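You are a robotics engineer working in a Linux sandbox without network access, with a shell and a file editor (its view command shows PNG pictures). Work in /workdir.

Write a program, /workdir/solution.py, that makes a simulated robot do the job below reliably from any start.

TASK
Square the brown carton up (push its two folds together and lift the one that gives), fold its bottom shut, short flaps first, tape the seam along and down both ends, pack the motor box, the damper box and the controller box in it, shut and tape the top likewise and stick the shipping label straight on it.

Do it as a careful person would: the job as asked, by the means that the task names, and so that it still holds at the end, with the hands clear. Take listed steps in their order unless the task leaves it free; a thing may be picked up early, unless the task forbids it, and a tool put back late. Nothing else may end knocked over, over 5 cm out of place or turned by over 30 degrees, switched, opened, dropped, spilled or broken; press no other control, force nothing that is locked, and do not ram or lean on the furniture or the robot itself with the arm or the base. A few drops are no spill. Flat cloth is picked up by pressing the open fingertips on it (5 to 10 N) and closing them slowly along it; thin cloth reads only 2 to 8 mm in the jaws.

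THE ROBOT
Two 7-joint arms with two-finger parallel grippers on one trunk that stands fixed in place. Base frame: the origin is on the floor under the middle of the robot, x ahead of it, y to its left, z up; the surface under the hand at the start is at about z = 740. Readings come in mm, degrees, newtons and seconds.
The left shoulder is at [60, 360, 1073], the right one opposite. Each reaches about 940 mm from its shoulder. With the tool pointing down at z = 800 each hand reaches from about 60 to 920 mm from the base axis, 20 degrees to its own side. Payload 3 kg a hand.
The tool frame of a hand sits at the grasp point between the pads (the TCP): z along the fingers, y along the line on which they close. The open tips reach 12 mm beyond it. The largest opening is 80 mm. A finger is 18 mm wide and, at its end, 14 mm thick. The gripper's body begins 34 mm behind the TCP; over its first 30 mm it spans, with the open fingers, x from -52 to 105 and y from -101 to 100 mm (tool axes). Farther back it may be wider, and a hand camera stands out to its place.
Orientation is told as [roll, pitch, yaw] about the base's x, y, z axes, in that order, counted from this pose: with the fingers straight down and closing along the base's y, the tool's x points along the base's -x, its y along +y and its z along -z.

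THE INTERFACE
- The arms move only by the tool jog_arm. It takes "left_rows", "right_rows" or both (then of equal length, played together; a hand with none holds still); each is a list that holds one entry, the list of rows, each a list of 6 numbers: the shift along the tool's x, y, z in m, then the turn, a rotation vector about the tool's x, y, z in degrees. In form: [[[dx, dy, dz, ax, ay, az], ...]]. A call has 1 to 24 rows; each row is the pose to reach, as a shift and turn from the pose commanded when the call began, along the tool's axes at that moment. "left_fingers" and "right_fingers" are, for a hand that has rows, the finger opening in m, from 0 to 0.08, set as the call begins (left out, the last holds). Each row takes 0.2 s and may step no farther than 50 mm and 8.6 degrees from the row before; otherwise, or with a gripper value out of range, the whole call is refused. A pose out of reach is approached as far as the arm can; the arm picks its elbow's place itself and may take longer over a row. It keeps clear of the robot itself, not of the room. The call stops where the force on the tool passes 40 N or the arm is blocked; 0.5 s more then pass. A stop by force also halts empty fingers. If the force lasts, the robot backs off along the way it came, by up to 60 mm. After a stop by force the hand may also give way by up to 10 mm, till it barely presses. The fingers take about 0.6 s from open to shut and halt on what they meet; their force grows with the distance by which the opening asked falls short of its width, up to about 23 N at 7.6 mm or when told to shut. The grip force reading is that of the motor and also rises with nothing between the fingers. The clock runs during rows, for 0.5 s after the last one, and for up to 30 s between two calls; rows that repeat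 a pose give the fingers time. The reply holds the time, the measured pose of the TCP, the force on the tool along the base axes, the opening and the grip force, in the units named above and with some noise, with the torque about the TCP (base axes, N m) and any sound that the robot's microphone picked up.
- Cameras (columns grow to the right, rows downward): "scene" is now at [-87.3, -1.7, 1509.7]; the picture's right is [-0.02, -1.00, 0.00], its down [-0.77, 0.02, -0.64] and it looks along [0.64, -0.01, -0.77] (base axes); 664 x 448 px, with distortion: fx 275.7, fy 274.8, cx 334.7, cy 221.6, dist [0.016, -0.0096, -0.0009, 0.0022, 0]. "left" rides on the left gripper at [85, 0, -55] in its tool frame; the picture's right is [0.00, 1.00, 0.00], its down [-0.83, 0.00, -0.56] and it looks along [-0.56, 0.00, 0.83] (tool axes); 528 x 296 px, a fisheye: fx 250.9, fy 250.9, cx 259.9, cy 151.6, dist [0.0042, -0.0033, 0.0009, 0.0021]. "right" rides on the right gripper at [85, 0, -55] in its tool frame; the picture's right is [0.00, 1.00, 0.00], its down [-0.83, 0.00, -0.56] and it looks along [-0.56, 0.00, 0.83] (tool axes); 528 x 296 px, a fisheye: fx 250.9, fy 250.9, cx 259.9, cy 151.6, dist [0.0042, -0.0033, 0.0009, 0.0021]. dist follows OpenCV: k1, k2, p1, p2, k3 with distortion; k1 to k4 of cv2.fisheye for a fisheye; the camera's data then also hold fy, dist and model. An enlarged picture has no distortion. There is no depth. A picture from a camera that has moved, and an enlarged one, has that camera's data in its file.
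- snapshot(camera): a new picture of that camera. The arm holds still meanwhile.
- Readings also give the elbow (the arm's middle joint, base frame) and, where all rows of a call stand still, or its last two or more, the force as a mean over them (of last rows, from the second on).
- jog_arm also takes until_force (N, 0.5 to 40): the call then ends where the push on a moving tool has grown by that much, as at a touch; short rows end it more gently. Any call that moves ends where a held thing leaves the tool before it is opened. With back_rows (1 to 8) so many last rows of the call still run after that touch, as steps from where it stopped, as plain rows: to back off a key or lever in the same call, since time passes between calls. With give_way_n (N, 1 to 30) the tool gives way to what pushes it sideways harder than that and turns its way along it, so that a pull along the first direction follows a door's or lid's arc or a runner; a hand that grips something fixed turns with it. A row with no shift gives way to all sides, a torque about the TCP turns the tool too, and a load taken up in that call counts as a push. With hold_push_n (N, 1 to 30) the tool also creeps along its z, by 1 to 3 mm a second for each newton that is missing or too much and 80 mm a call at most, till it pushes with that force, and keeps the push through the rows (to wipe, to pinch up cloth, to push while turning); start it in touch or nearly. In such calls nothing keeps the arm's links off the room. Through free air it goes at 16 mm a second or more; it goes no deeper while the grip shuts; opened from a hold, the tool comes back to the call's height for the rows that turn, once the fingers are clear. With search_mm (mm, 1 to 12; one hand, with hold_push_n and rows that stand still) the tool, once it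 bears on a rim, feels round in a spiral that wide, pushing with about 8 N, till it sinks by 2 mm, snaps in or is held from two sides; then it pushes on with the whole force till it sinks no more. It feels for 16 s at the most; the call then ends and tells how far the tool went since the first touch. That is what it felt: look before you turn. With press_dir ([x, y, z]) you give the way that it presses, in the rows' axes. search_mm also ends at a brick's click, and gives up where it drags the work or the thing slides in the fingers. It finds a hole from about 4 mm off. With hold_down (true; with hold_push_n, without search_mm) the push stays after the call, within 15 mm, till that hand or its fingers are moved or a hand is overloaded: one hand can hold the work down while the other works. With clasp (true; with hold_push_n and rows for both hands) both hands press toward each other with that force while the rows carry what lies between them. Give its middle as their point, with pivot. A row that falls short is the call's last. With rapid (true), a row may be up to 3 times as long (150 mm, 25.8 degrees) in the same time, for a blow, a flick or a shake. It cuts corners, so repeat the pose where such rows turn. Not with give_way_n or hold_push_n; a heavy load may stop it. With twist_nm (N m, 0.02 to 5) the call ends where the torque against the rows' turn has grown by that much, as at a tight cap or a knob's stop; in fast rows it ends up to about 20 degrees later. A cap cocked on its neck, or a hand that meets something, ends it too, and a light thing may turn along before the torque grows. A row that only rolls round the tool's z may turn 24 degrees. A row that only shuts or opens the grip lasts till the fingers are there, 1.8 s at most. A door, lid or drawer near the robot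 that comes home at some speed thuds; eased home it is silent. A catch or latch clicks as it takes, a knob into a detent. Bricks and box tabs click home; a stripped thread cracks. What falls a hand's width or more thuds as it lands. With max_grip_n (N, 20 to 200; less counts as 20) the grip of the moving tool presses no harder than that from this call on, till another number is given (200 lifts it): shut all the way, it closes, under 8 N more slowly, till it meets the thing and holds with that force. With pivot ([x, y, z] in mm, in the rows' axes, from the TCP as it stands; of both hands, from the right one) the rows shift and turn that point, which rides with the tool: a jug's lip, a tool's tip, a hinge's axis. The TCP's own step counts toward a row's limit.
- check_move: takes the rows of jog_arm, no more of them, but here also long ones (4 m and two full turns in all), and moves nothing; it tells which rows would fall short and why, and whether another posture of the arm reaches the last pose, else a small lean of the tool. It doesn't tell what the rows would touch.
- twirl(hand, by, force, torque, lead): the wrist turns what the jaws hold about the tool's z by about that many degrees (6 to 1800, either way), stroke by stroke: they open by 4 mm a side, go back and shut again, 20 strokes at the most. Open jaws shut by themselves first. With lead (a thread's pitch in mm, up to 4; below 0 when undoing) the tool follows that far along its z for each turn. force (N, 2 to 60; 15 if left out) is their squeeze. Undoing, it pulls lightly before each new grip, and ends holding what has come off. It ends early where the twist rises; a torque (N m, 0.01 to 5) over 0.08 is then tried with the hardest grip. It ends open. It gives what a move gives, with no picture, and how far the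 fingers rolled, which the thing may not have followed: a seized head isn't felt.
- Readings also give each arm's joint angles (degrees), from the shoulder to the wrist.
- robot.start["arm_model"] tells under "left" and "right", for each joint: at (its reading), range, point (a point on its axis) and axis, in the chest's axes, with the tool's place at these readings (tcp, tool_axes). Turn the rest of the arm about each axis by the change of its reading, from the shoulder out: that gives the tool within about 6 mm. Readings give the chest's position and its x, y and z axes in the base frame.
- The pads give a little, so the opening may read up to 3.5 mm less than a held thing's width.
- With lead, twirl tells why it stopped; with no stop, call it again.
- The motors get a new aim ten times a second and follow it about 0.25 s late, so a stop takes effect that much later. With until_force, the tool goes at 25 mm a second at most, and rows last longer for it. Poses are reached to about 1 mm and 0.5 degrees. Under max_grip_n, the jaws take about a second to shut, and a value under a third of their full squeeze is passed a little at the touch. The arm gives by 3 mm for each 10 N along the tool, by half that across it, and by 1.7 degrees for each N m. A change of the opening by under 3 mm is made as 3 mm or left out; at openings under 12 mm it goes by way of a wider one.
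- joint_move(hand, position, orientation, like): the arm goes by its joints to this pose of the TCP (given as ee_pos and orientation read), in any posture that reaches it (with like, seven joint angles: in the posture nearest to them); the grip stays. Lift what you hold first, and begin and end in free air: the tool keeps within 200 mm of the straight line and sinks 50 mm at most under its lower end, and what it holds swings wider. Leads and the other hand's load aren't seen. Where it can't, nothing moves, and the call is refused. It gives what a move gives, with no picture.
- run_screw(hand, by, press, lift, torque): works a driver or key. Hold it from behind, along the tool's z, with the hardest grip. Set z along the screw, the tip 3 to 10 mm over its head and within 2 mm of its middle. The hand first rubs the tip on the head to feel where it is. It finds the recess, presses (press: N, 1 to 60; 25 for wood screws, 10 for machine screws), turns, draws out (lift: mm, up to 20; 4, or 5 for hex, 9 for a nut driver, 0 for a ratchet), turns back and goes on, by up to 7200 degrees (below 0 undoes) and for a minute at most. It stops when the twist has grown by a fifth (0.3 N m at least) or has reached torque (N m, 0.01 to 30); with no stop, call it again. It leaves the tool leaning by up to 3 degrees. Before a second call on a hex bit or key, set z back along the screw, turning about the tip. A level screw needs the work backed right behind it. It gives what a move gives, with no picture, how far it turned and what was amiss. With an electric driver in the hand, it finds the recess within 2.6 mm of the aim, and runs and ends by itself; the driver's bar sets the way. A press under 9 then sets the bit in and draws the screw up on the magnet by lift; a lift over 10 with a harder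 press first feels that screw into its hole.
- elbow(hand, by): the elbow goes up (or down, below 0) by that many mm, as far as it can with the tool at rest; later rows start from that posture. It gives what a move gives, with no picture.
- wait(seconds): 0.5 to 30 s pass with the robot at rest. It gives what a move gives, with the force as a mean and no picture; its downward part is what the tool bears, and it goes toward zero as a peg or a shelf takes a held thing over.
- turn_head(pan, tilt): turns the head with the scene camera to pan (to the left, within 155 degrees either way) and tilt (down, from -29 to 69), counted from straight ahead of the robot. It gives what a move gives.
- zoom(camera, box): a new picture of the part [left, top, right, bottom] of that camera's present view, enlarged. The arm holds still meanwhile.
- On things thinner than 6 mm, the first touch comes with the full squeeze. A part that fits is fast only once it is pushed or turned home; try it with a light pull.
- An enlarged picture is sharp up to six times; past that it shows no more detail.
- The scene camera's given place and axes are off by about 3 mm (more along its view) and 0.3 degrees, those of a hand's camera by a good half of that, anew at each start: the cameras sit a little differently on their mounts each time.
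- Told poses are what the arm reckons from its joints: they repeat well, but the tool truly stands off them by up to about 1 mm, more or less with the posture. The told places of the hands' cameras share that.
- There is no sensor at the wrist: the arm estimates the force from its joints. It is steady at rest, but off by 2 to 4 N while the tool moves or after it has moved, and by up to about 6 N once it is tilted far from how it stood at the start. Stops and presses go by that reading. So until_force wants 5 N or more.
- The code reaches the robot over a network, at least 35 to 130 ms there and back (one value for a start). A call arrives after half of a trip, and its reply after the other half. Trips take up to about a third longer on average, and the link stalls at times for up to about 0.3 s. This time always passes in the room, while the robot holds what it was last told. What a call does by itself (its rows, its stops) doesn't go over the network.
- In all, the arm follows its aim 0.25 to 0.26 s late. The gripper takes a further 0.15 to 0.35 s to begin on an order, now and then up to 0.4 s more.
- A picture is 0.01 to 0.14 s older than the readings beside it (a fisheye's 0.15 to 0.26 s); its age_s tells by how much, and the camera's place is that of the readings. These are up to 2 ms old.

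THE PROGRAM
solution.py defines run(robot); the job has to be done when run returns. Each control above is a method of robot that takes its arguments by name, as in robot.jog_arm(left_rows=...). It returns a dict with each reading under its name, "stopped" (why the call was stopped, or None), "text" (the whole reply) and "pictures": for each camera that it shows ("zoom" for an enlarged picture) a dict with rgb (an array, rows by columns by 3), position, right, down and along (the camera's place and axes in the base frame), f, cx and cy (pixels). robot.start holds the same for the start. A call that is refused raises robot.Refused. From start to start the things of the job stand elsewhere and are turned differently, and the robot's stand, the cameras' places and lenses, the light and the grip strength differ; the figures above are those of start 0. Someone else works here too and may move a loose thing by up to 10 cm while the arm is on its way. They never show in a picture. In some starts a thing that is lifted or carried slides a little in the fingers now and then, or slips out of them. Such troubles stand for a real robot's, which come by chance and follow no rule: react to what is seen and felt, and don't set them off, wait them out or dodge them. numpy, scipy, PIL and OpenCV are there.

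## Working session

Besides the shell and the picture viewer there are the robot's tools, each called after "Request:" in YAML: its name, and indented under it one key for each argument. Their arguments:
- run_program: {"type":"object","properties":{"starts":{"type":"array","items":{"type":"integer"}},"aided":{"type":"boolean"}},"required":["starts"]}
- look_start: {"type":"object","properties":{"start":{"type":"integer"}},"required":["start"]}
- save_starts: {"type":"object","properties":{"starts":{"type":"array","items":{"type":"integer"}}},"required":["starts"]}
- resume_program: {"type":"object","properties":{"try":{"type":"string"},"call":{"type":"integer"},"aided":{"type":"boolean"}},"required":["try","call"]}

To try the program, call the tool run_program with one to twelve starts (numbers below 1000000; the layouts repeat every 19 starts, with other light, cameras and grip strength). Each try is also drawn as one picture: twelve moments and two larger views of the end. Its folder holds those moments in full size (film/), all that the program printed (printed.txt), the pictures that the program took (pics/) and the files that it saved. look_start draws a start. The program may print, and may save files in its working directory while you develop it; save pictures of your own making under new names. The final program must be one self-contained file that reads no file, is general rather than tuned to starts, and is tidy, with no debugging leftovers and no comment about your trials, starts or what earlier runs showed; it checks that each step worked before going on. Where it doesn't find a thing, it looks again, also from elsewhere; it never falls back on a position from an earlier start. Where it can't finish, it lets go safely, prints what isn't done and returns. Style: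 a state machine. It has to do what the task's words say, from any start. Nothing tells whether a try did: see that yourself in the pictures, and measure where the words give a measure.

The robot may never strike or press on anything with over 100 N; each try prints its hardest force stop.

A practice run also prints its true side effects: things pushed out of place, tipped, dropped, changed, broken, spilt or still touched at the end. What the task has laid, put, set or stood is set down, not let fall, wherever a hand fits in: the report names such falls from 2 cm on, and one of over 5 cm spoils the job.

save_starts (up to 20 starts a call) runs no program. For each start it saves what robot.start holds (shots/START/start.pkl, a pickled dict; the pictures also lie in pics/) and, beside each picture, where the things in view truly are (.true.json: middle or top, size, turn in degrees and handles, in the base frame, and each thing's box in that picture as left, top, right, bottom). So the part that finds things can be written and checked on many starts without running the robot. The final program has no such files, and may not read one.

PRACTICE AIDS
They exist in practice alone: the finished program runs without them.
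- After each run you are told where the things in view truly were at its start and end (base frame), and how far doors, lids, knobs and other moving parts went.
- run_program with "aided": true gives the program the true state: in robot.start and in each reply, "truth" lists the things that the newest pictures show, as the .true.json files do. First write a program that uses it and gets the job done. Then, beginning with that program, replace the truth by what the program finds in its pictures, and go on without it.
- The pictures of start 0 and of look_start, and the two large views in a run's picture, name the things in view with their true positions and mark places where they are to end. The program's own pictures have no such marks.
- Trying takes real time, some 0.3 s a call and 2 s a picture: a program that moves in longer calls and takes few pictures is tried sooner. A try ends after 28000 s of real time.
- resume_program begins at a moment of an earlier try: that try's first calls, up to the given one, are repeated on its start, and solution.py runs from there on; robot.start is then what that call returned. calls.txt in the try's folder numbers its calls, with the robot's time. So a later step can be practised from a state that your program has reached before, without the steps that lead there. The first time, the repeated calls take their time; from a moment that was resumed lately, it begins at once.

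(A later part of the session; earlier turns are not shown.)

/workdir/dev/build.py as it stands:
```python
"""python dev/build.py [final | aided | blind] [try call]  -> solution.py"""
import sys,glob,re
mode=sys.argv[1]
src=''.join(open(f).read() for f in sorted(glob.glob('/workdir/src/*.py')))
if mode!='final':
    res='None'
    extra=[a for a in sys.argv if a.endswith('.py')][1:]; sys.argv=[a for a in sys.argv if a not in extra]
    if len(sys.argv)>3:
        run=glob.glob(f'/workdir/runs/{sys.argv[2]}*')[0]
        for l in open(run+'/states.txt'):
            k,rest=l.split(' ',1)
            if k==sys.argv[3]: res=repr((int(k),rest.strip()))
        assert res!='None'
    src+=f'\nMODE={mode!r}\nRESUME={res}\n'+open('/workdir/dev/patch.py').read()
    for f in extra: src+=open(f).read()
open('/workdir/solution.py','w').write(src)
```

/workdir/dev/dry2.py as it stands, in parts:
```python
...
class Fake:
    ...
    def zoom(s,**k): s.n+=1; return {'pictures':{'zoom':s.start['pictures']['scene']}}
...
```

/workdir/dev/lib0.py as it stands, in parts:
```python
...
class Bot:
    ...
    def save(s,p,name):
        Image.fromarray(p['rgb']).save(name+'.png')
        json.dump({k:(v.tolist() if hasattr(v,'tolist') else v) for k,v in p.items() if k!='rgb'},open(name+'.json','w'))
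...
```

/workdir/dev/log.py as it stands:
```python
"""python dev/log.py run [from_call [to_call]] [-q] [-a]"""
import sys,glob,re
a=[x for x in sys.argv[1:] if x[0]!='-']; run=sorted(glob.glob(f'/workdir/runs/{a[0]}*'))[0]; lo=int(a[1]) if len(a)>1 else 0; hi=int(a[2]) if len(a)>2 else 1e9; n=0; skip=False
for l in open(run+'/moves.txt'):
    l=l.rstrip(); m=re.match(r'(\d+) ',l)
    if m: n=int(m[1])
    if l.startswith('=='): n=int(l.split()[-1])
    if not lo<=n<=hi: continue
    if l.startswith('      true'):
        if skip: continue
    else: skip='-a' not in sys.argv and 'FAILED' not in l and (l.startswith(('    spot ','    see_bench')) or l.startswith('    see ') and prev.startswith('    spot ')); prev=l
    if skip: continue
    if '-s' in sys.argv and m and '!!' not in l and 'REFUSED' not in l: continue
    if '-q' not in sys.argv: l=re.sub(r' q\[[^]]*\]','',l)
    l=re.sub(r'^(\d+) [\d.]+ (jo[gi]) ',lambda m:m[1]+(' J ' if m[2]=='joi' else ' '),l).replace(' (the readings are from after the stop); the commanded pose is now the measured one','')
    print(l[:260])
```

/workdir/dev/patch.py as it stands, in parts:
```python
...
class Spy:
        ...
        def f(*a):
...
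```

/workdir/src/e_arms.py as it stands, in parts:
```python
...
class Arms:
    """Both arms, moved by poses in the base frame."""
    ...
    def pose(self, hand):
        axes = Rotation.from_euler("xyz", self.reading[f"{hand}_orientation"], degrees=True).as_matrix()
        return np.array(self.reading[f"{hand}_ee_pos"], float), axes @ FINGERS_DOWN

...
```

```bash
cd /workdir && python dev/log.py 074 115 420 -s | cut -c1-200
```

```text
    see_carton  C(542.0 -273.6 -35.4 bottom up 90.3 1.1 1.7 101 86) 0.7s
      true C(542.5 -274.5 -35.0 bottom up 89.4 0.3 0.5 93.7 92.4)
== turn_for_long_flaps 126
    see_carton  C(546.3 -278.5 14.6 bottom up 88.2 1.3 0.0 93.7 92.4) 0.7s
      true C(545.5 -280.0 15.0 bottom up 87.5 0.2 0.5 93.6 92.4)
== turn_for_long_flaps 139
== fold_long_flaps 139
    see_carton  C(545.1 -278.5 15.0 bottom up 88.8 50.5 47.5 93.6 92.4) 0.6s
      true C(545.5 -280.0 15.0 bottom up 87.6 42.8 45.7 93.5 92.3)
== tape 150
    see tape gun G(603.0 -656.7 10.0) 0.3s
      true G(603.0 -654.0 11.0)
160 tape:1423 | r [576,-649,982] F[0,-1,1] w0 !! heard: thud / stopped in row 11 (right hand): the held thing left the tool; the commanded pose is now the measured one
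162 let_go:1068 lay_gun:1449 | r [566,-680,806] F[-2,2,5] w0 !! stopped in row 10 (right hand): the force on the tool passed its limit at 40 N
    spot_carton  C(545.3 -276.9 14.0 bottom up 87.6 42.8 45.7 93.5 92.3) 0.2s
      true C(545.0 -279.0 15.0 bottom up 87.4 52.6 52.6 93.5 92.3)
== tape 172
    see tape gun G(576.2 -678.9 -9.0) 0.3s
      true G(577.0 -675.0 -7.0)
185 tape:1426 | r [694,-240,1100] F[3,-3,-8] w22 !! heard: rip
186 tape:1427 | r [678,-243,1114] F[4,-1,2] w22 !! heard: rip
187 tape:1428 | r [630,-255,1114] F[2,-1,5] w22 !! heard: rip
190 tape:1432 | r [496,-289,1108] F[2,-2,7] w22 !! heard: rip, rip, rip
191 tape:1432 | r [361,-322,1068] F[2,-3,-2] w22 !! heard: rip, rip, rip
192 tape:1432 | r [320,-332,1068] F[2,-3,-1] w22 !! heard: rip
193 tape:1433 | r [312,-334,1046] F[-6,-4,-5] w22 !! heard: rip
194 tape:1434 | r [312,-335,1012] F[-5,-4,-5] w22 !! heard: rip
195 tape:1435 | r [333,-329,1158] F[-2,-4,-8] w22 !! heard: snap
    see_carton  C(544.5 -278.4 15.5 bottom up 88.1 83.5 98.0 90 90) 0.7s
      true C(545.0 -279.0 15.0 bottom up 87.4 90.3 90.4 93.5 92.2)
== roll_over 207
    see_carton  C(548.5 -277.8 8.8 on end 90 90 90 90 90) 0.4s
      true C(549.4 -280.1 8.0 on end 90 90 90 90 90)
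== roll_over 220
    see_carton  C(548.5 -279.2 7.6 upright 93.0 2.5 4.5 0 0) 0.7s
      true C(548.5 -280.0 7.0 upright 92.5 0.6 1.0 0.1 0.0)
== roll_over 233
== spread_flaps 233
    see_carton  C(547.8 -279.2 6.6 upright 92.8 -38.5 -39.5 0.1 0.0) 0.5s
      true C(548.0 -280.0 7.0 upright 92.5 -38.6 -39.2 0.1 0.0)
== spread_flaps 243
== pack 243
    see motor box B(680.1 122.0 -45.0 56 56 50 0) 0.2s
      true B(679.0 120.0 -45.0 56 56 50 0)
    see_carton  C(548.0 -279.2 6.8 upright 92.5 -38.6 -39.7 0.1 0.0) 0.5s
      true C(548.0 -280.0 7.0 upright 92.5 -38.6 -39.2 0.1 0.0)
== pack 261
    see damper box B(467.3 107.1 -0.2 70 45 35 0) 0.2s
      true B(468.0 105.0 0.0 70 45 35 0)
    see_carton  C(548.4 -280.0 7.0 upright 92.5 -38.6 -39.2 0.1 0.0) 0.4s
      true C(548.0 -280.0 7.0 upright 92.5 -38.6 -39.2 0.1 0.0)
== pack 279
    see controller box B(584.9 100.1 -96.2 90 52 30 0) 0.2s
      true B(583.0 98.0 -96.0 90 52 30 0)
    see_carton  C(548.0 -279.2 6.8 upright 92.8 -39.1 -39.7 0.1 0.0) 0.5s
      true C(548.0 -280.0 7.0 upright 92.5 -38.6 -39.2 0.1 0.0)
== pack 297
== raise_flaps 297
    see_carton  C(548.0 -279.6 7.2 upright 93.5 2.0 4.0 0.1 0.0) 0.7s
      true C(548.0 -280.0 7.0 upright 92.5 0.4 0.5 0.1 0.0)
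== raise_flaps 308
== turn_for_short_flaps 308
    see_carton  C(550.0 -280 -35.0 upright 94.0 1.9 1.5 0.1 0.0) 0.6s
      true C(550.5 -280.5 -34.0 upright 92.5 0.4 0.4 0.1 0.0)
== turn_for_short_flaps 321
== fold_short_flaps 321
    see_carton  C(552.4 -276.8 -34.8 upright 93.2 1.4 0.4 86 86) 0.6s
      true C(552.5 -278.0 -34.0 upright 92.5 0.4 0.4 92.8 93.1)
== turn_for_long_flaps 333
    see_carton  C(547.4 -280.8 14.2 upright 93.2 1.4 2.4 92.8 93.1) 0.5s
      true C(547.5 -281.5 15.0 upright 92.5 -0.2 0.3 92.5 92.9)
== turn_for_long_flaps 346
== fold_long_flaps 346
    see_carton  C(546.8 -280.8 14.6 upright 92.5 46.0 46.5 92.5 92.9) 0.6s
      true C(547.5 -281.5 15.0 upright 92.5 42.6 45.1 92.5 92.9)
== tape 357
    see tape gun G(576.2 -676.5 -7.0) 0.3s
      true G(577.0 -675.0 -7.0)
370 tape:1426 | r [695,-241,1026] F[5,-1,-7] w22 !! heard: rip, rip
371 tape:1427 | r [680,-245,1040] F[3,-1,5] w22 !! heard: rip
372 tape:1428 | r [631,-258,1040] F[2,-1,4] w22 !! heard: rip, rip
375 tape:1432 | r [498,-294,1034] F[1,-3,6] w22 !! heard: rip, rip
376 tape:1432 | r [364,-330,994] F[0,-2,-2] w22 !! heard: rip, rip, rip, rip
377 tape:1432 | r [323,-342,994] F[1,-3,-1] w22 !! heard: rip
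378 tape:1433 | r [314,-343,972] F[-6,-5,-4] w22 !! heard: rip
379 tape:1434 | r [315,-344,938] F[-6,-4,-5] w22 !! heard: rip, snap, rip
380 tape:1435 | r [336,-338,1084] F[-1,-2,-8] w22 !! heard: snap
    see_carton  C(547.5 -280.8 15.0 upright 93.0 84.5 86.0 90 90) 0.7s
      true C(547.5 -281.5 15.0 upright 92.5 90.4 90.4 92.5 92.8)
== stick_label 392
    see shipping label L(694.6 -30.6 164.0 75) 0.2s
      true L(697.0 -33.0 164.0 75.0)
== rub_label 407
409 rub_label:1579 | r [496,-265,884] F[0,2,2] w0 !! stopped in row 6 (right hand): the force on the tool passed its limit at 40 N
```

View /workdir/runs/074_start5/film.png

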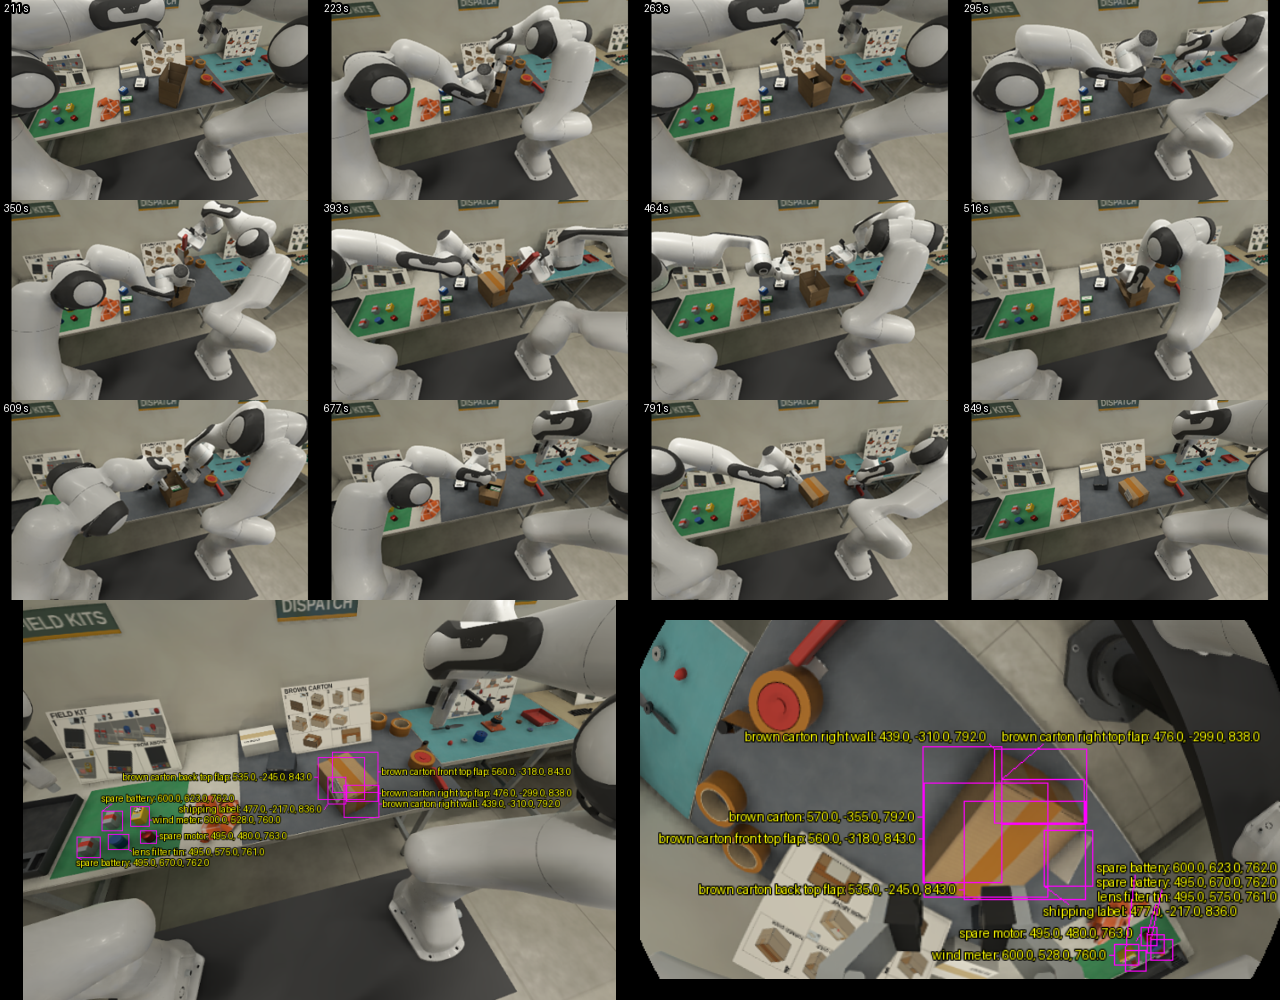

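```bash
cd /workdir && python dev/log.py 074 392 412 -q | cut -c1-200; for r in 056 057 058 059 060; do echo "--- $r"; sed -n '/^def run/,$p' runs/${r}_start5/solution.py | cut -c1-240; cut -c1-200 runs/${r}_start5/printed.txt | head -20; done
```

```text
== stick_label 392
393 J stick_label:1544 | l [430,500,1120] F[1,-1,0] w60 q[-6,-30,-13,140,-7,69,-60]
394 J stick_label:1545 approach:1034 | r [549,12,1048] F[0,-2,0] w55 q[-9,10,56,121,-69,50,-164]
395 stick_label:1545 look_down_at:1117 | r [548,12,925] F[0,0,-2] w80 q[-2,27,49,122,-89,54,-148]
    see shipping label L(694.6 -30.6 164.0 75) 0.2s
      true L(697.0 -33.0 164.0 75.0)
397 stick_label:1553 | r [611,-8,835] F[1,-1,-1] w30 q[2,42,39,112,-101,53,-144]
398 stick_label:1554 | r [656,-20,838] F[-5,-2,-1] w30 q[1,45,38,106,-101,51,-149]
399 stick_label:1555 | r [658,-22,838] F[1,0,-1] w0 q[1,45,38,106,-101,51,-149]
400 stick_label:1556 | r [630,-14,945] F[1,-1,-2] w0 q[-4,30,45,113,-89,51,-156]
401 stick_label:1557 rise:1050 | r [630,-14,1048] F[1,1,-2] w0 q[-10,20,52,112,-75,52,-169]
402 J stick_label:1558 | r [544,-251,1035] F[-1,1,0] w0 q[6,15,8,102,-3,98,-90]
403 stick_label:1559 | r [544,-251,953] F[0,1,2] w0 q[6,20,8,107,-3,88,-90]
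404 stick_label:1560 | r [570,-244,887] F[-1,3,1] w0 q[6,30,8,102,-4,83,-89]
405 stick_label:1561 | r [570,-244,887] F[-1,3,1] w30 q[6,30,8,102,-4,83,-89]
406 stick_label:1562 | r [610,-234,890] F[0,2,0] w30 q[7,37,8,90,-5,88,-89]
407 stick_label:1564 rise:1050 | r [610,-234,1041] F[0,1,0] w30 q[6,28,9,82,-4,105,-89]
== rub_label 407
408 J rub_label:1577 approach:1034 | r [497,-264,1015] F[-1,1,2] w30 q[-48,8,62,120,-6,85,-177]
409 rub_label:1579 | r [496,-265,884] F[0,2,2] w0 q[-40,26,54,125,-21,71,-165] !! stopped in row 6 (right hand): the force on the tool passed its limit at 40 N
410 let_go:1068 | r [497,-265,884] F[0,2,1] w20 q[-40,26,54,125,-21,71,-165]
411 let_go:1068 rise:1050 | r [496,-266,1014] F[1,2,0] w20 q[-49,8,63,120,-6,85,-177]
412 J let_go:1068 | r [430,-500,1120] F[1,1,1] w20 q[-6,-30,-13,140,-6,69,-60]
--- 056
def run(robot):
    np.set_printoptions(suppress=True)
    b=Bot(robot)
    M=np.array([589,-223,843.5]); a=15; e,n,W=axes(a)
    Lc=np.array([694,-22,815.]); f=np.array([cd(158),sd(158),0]); s=np.cross(Z,f)
    go(b,left=[b.look('left',Lc+40*f+190*Z+60*f,Lc+20*f,f)]); hand_zoom(b,'left',Lc+10*f,100,'a'); J(b)
    go(b,left=[b.look('left',Lc+230*f+30*Z-100*s,Lc+50*f,f+Z*0-Z)]); hand_zoom(b,'left',Lc+40*f,80,'b'); J(b)
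    r=robot.snapshot(camera='left'); print([t for t in r['truth'] if 'label' in t['name']])
    go(b,left=[([450,250,1150],R0)])
    P=M+113*e-50*Z
    go(b,right=[([650,-450,1100],rot(Z,120)@R0),b.look('right',P+70*e-80*n+170*Z,P,e-n)]); hand_zoom(b,'right',P,90,'c'); J(b)
    go(b,right=[([600,-500,1150],rot(Z,70)@R0)]); sz(b,M-113*e-50*Z,90,'d')
   J [-119, -57, 129, 67, 41, 86, -8] [4, 14, -39, 112, 10, 57, -50]
   J [-120, -28, 140, 127, 110, 48, -104] [4, 14, -39, 112, 10, 57, -50]
[{'name': 'shipping label', 'centre': [694.0, -22.0, 815.0], 'size': [76.0, 114.0, 0.0], 'yaw': -112.0, 'tilt': 0, 'foot_top_z': [814.0, 816.0]}, {'name': 'label feeder', 'centre': [718.0, -31.0, 777.
   J [-121, 35, 145, 134, -20, 77, 34] [23, 31, -11, 101, 9, 45, -142]
--- 057
def run(robot):
    np.set_printoptions(suppress=True)
    b=Bot(robot)
    Lc=np.array([694,-22,815.]); f=np.array([cd(158),sd(158),0]); s=np.cross(Z,f)
    def lab(tag):
        r=robot.snapshot(camera='scene'); t=thing(r,'shipping label'); print(tag,t and (t['centre'],t['yaw'],t['tilt'],t['size']),b.r['left_grip_width'],b.r['left_wrist_force'])
    p=38; z=-f*cd(p)-Z*sd(p); R=frame(z,Z)
    print(R[:,0])
    T=Lc+48*f
    jm(b,'left',(T+60*f+150*Z,R),[20,40,20,100,100,20,-100]); J(b)
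    go(b,right=[b.look('right',T-230*Y+20*X+60*Z,T,Z+Y*0)]) if 0 else None
    go(b,left=[(T+50*f,R)],fingers={'left':34}); J(b); go(b,left=[(T,R)],step=8); lab('at'); hand_zoom(b,'left',T-20*f,70,'a')
    go(b,left=[(T,R)]*4,fingers={'left':0}); lab('shut'); hand_zoom(b,'left',T-20*f,70,'b')
    go(b,left=[(T+25*Z,R)],step=5); lab('up'); hand_zoom(b,'left',T-20*f+20*Z,70,'c')
    go(b,left=[(T+60*Z+10*f,R),(T+150*Z+30*f,R)],step=10); lab('up2'); hand_zoom(b,'left',T+130*Z,90,'d'); J(b)
[0.37460659 0.92718385 0.        ]
   J [26, 23, 17, 131, 41, -31, -119] [4, 14, -39, 112, 10, 57, -50]
SHORT ['left hand out of reach, approached as far as the arm can: row 2 (row 2: joint 6 at its end (1 is at the shoulder); short by 6.0 mm and 0.0 degrees)']
STOP None
 t 633.8 | l [598.1, 15.9, 896.5] [51.9, -0.1, -112.1] F[-2.1, -0.6, 1.2] w34.0 | r [563.9, -679.3, 1018.9] [-0.1, 0.0, 10.9] F[0.3, 0.8, 0.3] w59.8 
   J [65, 36, -32, 132, 2, -33, -68] [4, 14, -39, 112, 10, 57, -50]
 FL [-2.1, -0.6, 1.2] FR [0.3, 0.8, 0.3] C[609, -297, 792] yaw-165 tilt90 btf=90 bw=91 ftf=90 ltf=90 lw=89 rtf=90 rw=89
--- 058
def run(robot):
    np.set_printoptions(suppress=True)
    b=Bot(robot); h='right'
    Lc=np.array([694,-22,815.]); f=np.array([cd(158),sd(158),0]); s=np.cross(Z,f)
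    def lab(tag):
        r=robot.snapshot(camera='scene'); t=thing(r,'shipping label'); print(tag,t and (t['centre'],t['yaw'],t['tilt'],t['size'],t['foot_top_z']),b.r[h+'_grip_width'],b.r[h+'_wrist_force'],b.r['text'].split('\n')[-1][:60])
    p=40; z=-f*cd(p)-Z*sd(p); R=frame(z,-Z)
    T=Lc+48*f
    jm(b,'left',([450,400,1100],R0),[0,-10,4,130,1,58,3])
    jm(b,h,(T+60*f+150*Z,R),[40, 21, 3, 113, -72, 48, 28]); J(b)
    go(b,right=[(T+50*f,R)],fingers={h:34}); J(b); go(b,right=[(T,R)],step=8); lab('at'); hand_zoom(b,h,T-20*f,70,'a'); J(b)
    go(b,right=[(T,R)]*4,fingers={h:0}); lab('shut'); hand_zoom(b,h,T-20*f,70,'b')
    go(b,right=[(T+25*Z,R)],step=5); lab('up'); hand_zoom(b,h,T-20*f+20*Z,70,'c')
    go(b,right=[(T+60*Z+10*f,R),(T+150*Z+30*f,R)],step=10); lab('up2'); hand_zoom(b,h,T+130*Z,90,'d'); J(b)
   J [-6, -29, 0, 143, 0, 66, -6] [40, 21, 3, 114, -72, 48, 28]
   J [-6, -29, 0, 143, 0, 66, -6] [41, 39, 0, 107, -84, 44, 44]
at ([694.0, -22.0, 815.0], -112.0, 0, [76.0, 114.0, 0.0], [814.0, 816.0]) 33.8 [-0.9, 0.0, 0.2] stops so far: 1, the hardest at 40 N
   J [-6, -29, 0, 143, 0, 66, -6] [38, 42, -1, 102, -84, 40, 40]
shut ([696.0, -22.0, 825.0], -112.0, 0, [76.0, 114.0, 0.0], [815.0, 834.0]) 2.7 [-3.8, -6.5, 26.4] stops so far: 1, the hardest at 40 N
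up ([692.0, -21.0, 830.0], -112.0, 8, [76.0, 114.0, 0.0], [815.0, 845.0]) 0.4 [-0.1, 0.7, -0.7] stops so far: 1, the hardest at 40 N
up2 ([651.0, -5.0, 927.0], -112.0, 51, [76.0, 114.0, 0.0], [885.0, 970.0]) 0.4 [-0.3, 0.9, -1.9] stops so far: 1, the hardest at 40 N
   J [-6, -29, 0, 143, 0, 66, -6] [38, 23, 2, 111, -73, 46, 26]
--- 059
def run(robot):
    np.set_printoptions(suppress=True)
    b=Bot(robot); h='right'
    def lab(tag):
        r=robot.snapshot(camera='scene'); t=thing(r,'shipping label') or thing(robot.snapshot(camera=h),'shipping label'); print(tag,t and (t['centre'],t['yaw'],t['tilt'],t['foot_top_z']),b.r[h+'_grip_width'],b.r[h+'_wrist_force'],[l for l 
    M=np.array([589,-223,845.]); e,n,W=axes(15); d=-e; C=M+30*n; far=C+57*d; print('C',C)
    p=55; R=frame(d*cd(p)-Z*sd(p),-Z)
    P=lambda x,z:(far-x*d+z*Z,R)
    jm(b,h,P(50,170),[41, 35, -34, 85, 13, 105, 79]); J(b); lab('over')
    go(b,right=[P(50,100)],step=10); lab('near'); hand_zoom(b,h,far-30*d+40*Z,80,'a')
    go(b,right=[P(50,90),P(60,72)],step=4); lab('touch'); hand_zoom(b,h,far-30*d+20*Z,80,'b')
    go(b,right=[P(80,42)],step=4); lab('half'); hand_zoom(b,h,far-50*d+10*Z,80,'c')
    go(b,right=[P(94,20)],step=4); lab('laid'); hand_zoom(b,h,far-50*d+10*Z,80,'d')
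    go(b,right=[P(94,20)]*3,fingers={h:8}); lab('open'); hand_zoom(b,h,far-50*d+10*Z,80,'e')
    go(b,right=[P(120,24),P(140,50)],step=4); lab('away'); hand_zoom(b,h,far-70*d+10*Z,80,'f'); J(b)
C [ 581.23542865 -194.02222521  845.        ]
   J [-6, -29, 0, 143, 0, 66, -6] [45, 28, -34, 91, 12, 101, 83]
over ([552.0, -201.0, 971.0], 105.0, 63, [921.0, 1021.0]) 0.4 [-1.2, 0.8, 1.2] []
near ([552.0, -202.0, 901.0], 105.0, 63, [850.0, 951.0]) 0.4 [-1.1, 2.7, 1.6] []
touch ([549.0, -202.0, 884.0], 105.0, 43, [844.0, 923.0]) 0.4 [-1.7, 2.5, 1.7] []
half ([562.0, -200.0, 869.0], 105.0, 23, [844.0, 893.0]) 0.4 [-1.5, 0.3, 1.2] []
laid ([586.0, -193.0, 875.0], 104.0, 54, [844.0, 905.0]) 0.4 [-9.7, 0.9, 13.4] []
open ([577.0, -194.0, 861.0], 104.0, 15, [845.0, 877.0]) 7.3 [-2.2, 1.9, 1.2] []
away ([610.0, -175.0, 867.0], 93.0, 26, [845.0, 889.0]) 7.3 [-1.9, 1.2, 0.8] []
   J [-6, -29, 0, 143, 0, 66, -6] [33, 54, -27, 65, 19, 101, 82]
--- 060
def run(robot):
    np.set_printoptions(suppress=True)
    b=Bot(robot); h='right'
    def lab(tag):
        r=robot.snapshot(camera='scene'); t=thing(r,'shipping label') or thing(robot.snapshot(camera=h),'shipping label'); c=thing(r,'brown carton'); print(tag,t and (t['centre'],t['yaw'],t['tilt'],t['foot_top_z']),c and (c['centre'],c['yaw
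    M=np.array([589,-223,845.]); e,n,W=axes(15); d=-e; C=M+30*n; far=C+57*d; print('C',C)
    p=55; R=frame(d*cd(p)-Z*sd(p),-Z)
    P=lambda x,z:(far-x*d+z*Z,R)
    go(b,right=[P(86,34)],step=3); lab('low'); hand_zoom(b,h,far-50*d+10*Z,80,'a')
    go(b,right=[P(86,34)]*3,fingers={h:30}); lab('open'); hand_zoom(b,h,far-50*d+10*Z,80,'b')
    go(b,right=[P(96,34)],step=3); lab('away'); hand_zoom(b,h,far-70*d+10*Z,80,'c')
    go(b,right=[P(108,36)],step=3); lab('away'); hand_zoom(b,h,far-70*d+10*Z,80,'d')
    go(b,right=[P(125,40)],step=3); lab('away'); hand_zoom(b,h,far-70*d+10*Z,80,'e')
    go(b,right=[P(140,70)],step=4); lab('away'); hand_zoom(b,h,far-70*d+10*Z,80,'f'); J(b)
C [ 581.23542865 -194.02222521  845.        ]
low ([566.0, -198.0, 865.0], 104.0, 10, [845.0, 885.0]) None 0.4 [-4.6, 2.2, 0.8] []
open ([573.0, -196.0, 860.0], 103.0, 19, [845.0, 876.0]) ([612.0, -296.0, 792.0], -166.0) 30.4 [-2.7, 2.2, 0.9] []
away ([574.0, -195.0, 856.0], 103.0, 9, [845.0, 867.0]) ([612.0, -296.0, 792.0], -166.0) 30.4 [-2.0, 2.1, 0.8] []
away ([575.0, -195.0, 846.0], 103.0, 2, [845.0, 847.0]) ([612.0, -296.0, 792.0], -166.0) 30.4 [-2.6, 1.2, 0.4] []
away ([575.0, -195.0, 846.0], 103.0, 2, [845.0, 847.0]) ([612.0, -296.0, 792.0], -166.0) 30.4 [-1.2, 1.6, 1.3] []
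away ([575.0, -195.0, 846.0], 103.0, 2, [845.0, 847.0]) ([612.0, -296.0, 792.0], -166.0) 30.4 [-1.5, 0.4, -1.3] []
   J [-6, -29, 0, 143, 0, 66, -6] [34, 52, -27, 65, 18, 102, 82]
```

```bash
cd /workdir && cat > dev/x_lab.py <<'E'

_move=Arms.move; _travel=Arms.travel
def peek(arms,hand):
    fr=[f.name for f in traceback.extract_stack()]
    if 'stick_label' in fr or 'rub_label' in fr:
        r=arms.robot.zoom(camera=hand,box=[110,0,410,295]); T=arms.robot.truth; t=T.get('shipping label')
        Image.fromarray(r['pictures']['zoom']['rgb']).save(f'peek_{arms.robot.n}.png'); print(arms.robot.n,np.round(arms.pose(hand)[0]),t and (t['centre'],t['yaw'],t['tilt'],t['foot_top_z'],t['n']))
def move(s,hand,*a,**k): _move(s,hand,*a,**k); peek(s,hand)
def travel(s,hand,*a,**k): _travel(s,hand,*a,**k); peek(s,hand)
Arms.move=move; Arms.travel=travel; MAX_TROUBLE=0
E
python dev/build.py aided 074 392 dev/x_lab.py
```

```text
(no output)
```

Request:
resume_program:
  try: "074_start5"
  call: 392
  aided: true

```text
start 5: the program ran to its end; ended at 860 s after 44 calls; force stops 11, the hardest at 52 N; side effects: ship label is still touched; ship carton back bottom is still touched; ship carton front bottom is still touched; ship controller was dropped, not set down; controller box was let fall 8 cm into its place; picture: runs/075_start5/film.png
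truly, at the start (base frame, mm): brown carton middle [605.0, -264.0, 742.0], turned -85.0 degrees; motor box middle [489.0, -48.0, 765.0], turned 121.0 degrees; brown carton inside top [561.0, -268.0, 818.0], turned -85.0 degrees; damper box middle [478.0, 47.0, 757.0], turned 40.0 degrees; controller box middle [583.0, 98.0, 755.0], turned 84.0 degrees; shipping label middle [697.0, -33.0, 815.0], turned -106.0 degrees; brown carton back bottom flap middle [529.0, -421.0, 751.0], turned to 0.0 degrees (shut 90.0, open 0.0); brown carton back wall middle [618.0, -414.0, 751.0], turned to 178.0 degrees (shut 90.0, open 0.0); brown carton front bottom flap middle [517.0, -272.0, 742.0], turned to 0.0 degrees (shut 90.0, open 0.0); landing cloth middle [545.0, 239.0, 760.0], its own corners [[571.0, 339.0, 741.0], [606.0, 260.0, 756.0], [576.0, 188.0, 782.0], [428.0, 276.0, 741.0]], 23% lying open; brown carton left bottom flap middle [518.0, -236.0, 748.0], turned to 0.0 degrees (shut 90.0, open 0.0); brown carton back top flap middle [706.0, -406.0, 751.0], turned to 0.0 degrees (shut 90.0, open 0.0); brown carton left wall middle [603.0, -229.0, 748.0], turned to 2.0 degrees (shut 90.0, open 0.0); brown carton front top flap middle [694.0, -257.0, 742.0], turned to 0.0 degrees (shut 90.0, open 0.0); label feeder middle [723.0, -40.0, 777.0], turned -106.0 degrees; brown carton left top flap middle [687.0, -222.0, 748.0], turned to 0.0 degrees (shut 90.0, open 0.0)
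truly, at the end (base frame, mm): brown carton middle [266.0, -326.0, 769.0], turned 90.0 degrees; motor box middle [580.0, -341.0, 768.0], turned 136.0 degrees; damper box middle [560.0, -248.0, 757.0], turned -2.0 degrees; controller box middle [551.0, -289.0, 803.0], turned 92.0 degrees; shipping label middle [447.0, -512.0, 1068.0], turned 45.0 degrees; spare motor middle [495.0, 480.0, 763.0], turned -90.0 degrees; lens filter tin middle [495.0, 575.0, 761.0], turned -90.0 degrees; wind meter middle [600.0, 528.0, 760.0], turned -90.0 degrees; spare battery middle [495.0, 670.0, 762.0], turned -90.0 degrees; spare battery middle [600.0, 623.0, 762.0], turned -90.0 degrees; brown carton front top flap middle [353.0, -326.0, 750.0], turned to 1.7 degrees (shut 90.0, open 0.0)
truly, parts that move: brown carton back bottom flap turns from 90 (shut) to 0 (open) degrees: 0 at the start, 0 to 90.9 on the way, 68.8 at the end; brown carton back wall turns from 90 (shut) to 0 (open) degrees: 178 at the start, 87.6 to 178 on the way, 92.6 at the end; brown carton front bottom flap turns from 90 (shut) to 0 (open) degrees: 0 at the start, 0 to 90.4 on the way, 41.3 at the end; brown carton left bottom flap turns from 90 (shut) to 0 (open) degrees: 0 at the start, 0 to 159.3 on the way, 92.4 at the end; brown carton back top flap turns from 90 (shut) to 0 (open) degrees: 0 at the start, -2.6 to 15.2 on the way, 4.6 at the end; brown carton left wall turns from 90 (shut) to 0 (open) degrees: 2 at the start, 2 to 92.4 on the way, 87.4 at the end; brown carton front top flap turns from 90 (shut) to 0 (open) degrees: 0 at the start, -4.1 to 17.2 on the way, 1.7 at the end; brown carton left top flap turns from 90 (shut) to 0 (open) degrees: 0 at the start, -1.3 to 0 on the way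, 0 at the end
397 [ 431.  500. 1120.] ([697.0, -33.0, 815.0], -106.0, 0, [814.0, 816.0], 397)
399 [ 548.   12. 1047.] ([697.0, -33.0, 815.0], -106.0, 0, [814.0, 816.0], 399)
401 [548.  12. 925.] ([697.0, -33.0, 815.0], -106.0, 0, [814.0, 816.0], 401)
404 [610.  -8. 835.] ([697.0, -33.0, 815.0], -106.0, 0, [814.0, 816.0], 404)
406 [656. -21. 838.] ([698.0, -33.0, 822.0], -106.0, 0, [815.0, 828.0], 406)
408 [659. -22. 840.] ([697.0, -34.0, 841.0], -106.0, 44, [815.0, 867.0], 408)
410 [630. -14. 945.] ([661.0, -24.0, 901.0], -106.0, 55, [856.0, 947.0], 410)
413 [ 544. -252. 1035.] ([518.0, -257.0, 987.0], 105.0, 63, [937.0, 1036.0], 413)
415 [ 544. -251.  953.] ([518.0, -257.0, 904.0], 105.0, 63, [854.0, 954.0], 415)
417 [ 570. -244.  886.] ([537.0, -253.0, 842.0], 105.0, 51, [797.0, 888.0], 417)
419 [ 570. -244.  887.] ([542.0, -251.0, 840.0], 105.0, 43, [801.0, 879.0], 419)
421 [ 610. -234.  890.] ([579.0, -239.0, 849.0], 104.0, 38, [813.0, 884.0], 421)
424 [ 497. -264. 1015.] ([470.0, -262.0, 965.0], -152.0, 91, [897.0, 1033.0], 424)
426 [ 497. -264.  873.] ([494.0, -247.0, 838.0], -165.0, 153, [799.0, 878.0], 426)
429 [ 590. -238.  874.] ([583.0, -223.0, 824.0], -165.0, 111, [770.0, 878.0], 429)
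431 [ 497. -264.  873.] ([489.0, -243.0, 819.0], -165.0, 93, [759.0, 878.0], 431)
434 [ 589. -240.  874.] ([544.0, -231.0, 843.0], -165.0, 90, [775.0, 911.0], 434)
All done.
calls 436 real 72
```

```bash
cd /workdir; ls; wc -l src/*.py dev/*.py; cat src/a_geometry.py src/b_kinematics.py
```

```text
dev
pics
runs
shots
solution.py
src
start0
tmp
    91 src/a_geometry.py
    60 src/b_kinematics.py
   189 src/c_things.py
   153 src/d_poses.py
   102 src/e_arms.py
   112 src/f_plans.py
   264 src/g_eyes.py
   617 src/h_job.py
    16 dev/build.py
    19 dev/cases.py
    48 dev/dry.py
    85 dev/dry2.py
    57 dev/ik.py
    28 dev/kin.py
   275 dev/lib0.py
    16 dev/log.py
    22 dev/parkmap.py
   113 dev/patch.py
    18 dev/sites.py
    14 dev/t.py
    26 dev/v_scene.py
     5 dev/x_collect.py
    10 dev/x_lab.py
    17 dev/x_sf.py
    25 dev/x_sq.py
  2382 total
"""Square up, shut, tape, pack and label a carton with two arms.

Lengths are in mm and angles in degrees, in the base frame. A pose is a pair (position, rotation
matrix) of a hand's tool frame.
"""
from dataclasses import dataclass, field, replace
from itertools import product

import cv2
import numpy as np
from scipy.optimize import least_squares
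from scipy.spatial.transform import Rotation

X, Y, Z = np.eye(3)
HANDS = ("left", "right")
SIDE = {"left": 1, "right": -1}
TABLE = 740.0


class Trouble(Exception):
    """A step did not go as it should."""


# ---------------------------------------------------------------- geometry

def sin(angle):
    return np.sin(np.radians(angle))


def cos(angle):
    return np.cos(np.radians(angle))


def wrap(angle, period=360):
    return (angle + period / 2) % period - period / 2


def unit(vector):
    return np.asarray(vector, float) / np.linalg.norm(vector)


def heading(angle):
    return np.array([cos(angle), sin(angle), 0.0])


def bearing(vector):
    return np.degrees(np.arctan2(vector[1], vector[0]))


def turn(axis, angle):
    return Rotation.from_rotvec(unit(axis) * angle, degrees=True).as_matrix()


def frame(fingers, camera):
    """Tool axes with the fingers along one direction and the camera towards the other."""
    z = unit(fingers)
    x = unit(camera - z * (camera @ z))
    return np.column_stack([x, np.cross(z, x), z])


def pitched(side, lean=0):
    """Fingers down, camera towards `side`, the hand leaning that way."""
    return frame(-Z * cos(lean) - side * sin(lean), side * cos(lean) - Z * sin(lean))


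def rolled(side, lean=0):
    """Fingers down, jaws along `side`, the hand leaning that way, camera to the right of it."""
    return frame(-Z * cos(lean) - side * sin(lean), np.cross(side, Z))


def placed(point, axes, spot):
    """The pose that puts a spot of the tool on a point."""
    return point - axes @ np.asarray(spot, float), axes


def touching(point, axes, normal):
    """The pose in which the rounded fingertips touch a surface at a point between them."""
    return placed(point + normal * (4 + 5 * abs(normal @ axes[:, 0])), axes, (0, 0, 8))


def shifted(pose, shift):
    return pose[0] + shift, pose[1]


def between(a, b, share):
    rotation = Rotation.from_matrix(a[1].T @ b[1]).as_rotvec()
    return a[0] + (b[0] - a[0]) * share, a[1] @ Rotation.from_rotvec(rotation * share).as_matrix()


def grid(xs, ys, zs):
    return np.array(list(product(xs, ys, zs)), float)


# ---------------------------------------------------------------- kinematics

SHOULDER = {"left": np.array([60.0, 360, 1073]), "right": np.array([60.0, -360, 1073])}
GOOD_RANGE = np.array([[-120, 120], [-99, 99], [-140, 140], [25, 174], [-164, 164], [-10, 179],
                       [-209, 119]])
UPPER_ARM, FOREARM, WRIST = np.array([82.5, 0, 316]), np.array([-82.5, 0, 384]), np.array([-88, 0, 207])


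def about(axis, angles):
    return Rotation.from_rotvec(np.outer(angles, axis)).as_matrix()


def postures(hand, pose):
    """Joint angles that reach a pose, with a mark each: far from the limits, elbow up."""
    mirror = np.diag([1, -SIDE[hand], 1])
    q7 = np.radians(np.arange(-208, 119, 2.0))
    flange = mirror @ pose[1] @ mirror @ about(Z, -q7)
    span = mirror @ (SHOULDER[hand] - pose[0]) + flange @ WRIST
    upper, fore = np.linalg.norm(UPPER_ARM), np.linalg.norm(FOREARM)
    bend = ((span ** 2).sum(1) - upper ** 2 - fore ** 2) / (2 * upper * fore)
    q4 = np.arccos(np.clip(bend, -1, 1)) + np.arccos(316 / upper) + np.arccos(384 / fore)
    in_forearm = -about(Y, -q4) @ UPPER_ARM - FOREARM
    in_flange = np.einsum("nji,nj->ni", flange, span)
    rise = in_forearm[:, 2] / np.hypot(in_flange[:, 0], in_flange[:, 2])
    reached = (np.abs(bend) < 1) & (np.abs(rise) < 1)
    joints, marks = [], []
    for branch in (1, -1):
        q6 = np.arctan2(-in_flange[:, 0], in_flange[:, 2]) + branch * np.arccos(np.clip(rise, -1, 1))
        tipped = np.einsum("nij,nj->ni", about(Y, q6), in_flange)
        q5 = np.arctan2(in_forearm[:, 1], in_forearm[:, 0]) - np.arctan2(tipped[:, 1], tipped[:, 0])
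        arm = flange @ about(Y, -q6) @ about(Z, -q5) @ about(Y, -q4)
        line = span / np.linalg.norm(span, axis=1, keepdims=True)
        elbow = arm @ UPPER_ARM
        swivel = np.degrees(np.arctan2((elbow * np.cross(Z, line)).sum(1),
                                       elbow[:, 2] - (elbow * line).sum(1) * line[:, 2]))
        for sign in (1, -1):
            q = np.degrees(np.column_stack([
                np.arctan2(sign * arm[:, 1, 2], sign * arm[:, 0, 2]),
                sign * np.arccos(np.clip(arm[:, 2, 2], -1, 1)),
                np.arctan2(sign * arm[:, 2, 1], -sign * arm[:, 2, 0]), q4, q5, q6, q7]))
            q[:, 4:6] = wrap(q[:, 4:6])
            margin = np.minimum(q - GOOD_RANGE[:, 0], GOOD_RANGE[:, 1] - q).min(1)
            mark = np.minimum(margin, 45) - 0.006 * (swivel - 10) ** 2 - 0.03 * np.abs(q[:, 2])
            joints.append(q[reached])
            marks.append(mark[reached])
    return np.vstack(joints), np.concatenate(marks)


def comfort(hand, *poses):
    """How easily an arm takes up the hardest of some poses; below 0 it may not."""
    return min(postures(hand, pose)[1].max(initial=-100) for pose in poses)


def best_posture(hand, pose):
    joints, marks = postures(hand, pose)
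    if not len(marks):
        raise Trouble(f"the {hand} arm cannot reach there")
    return joints[marks.argmax()]
```

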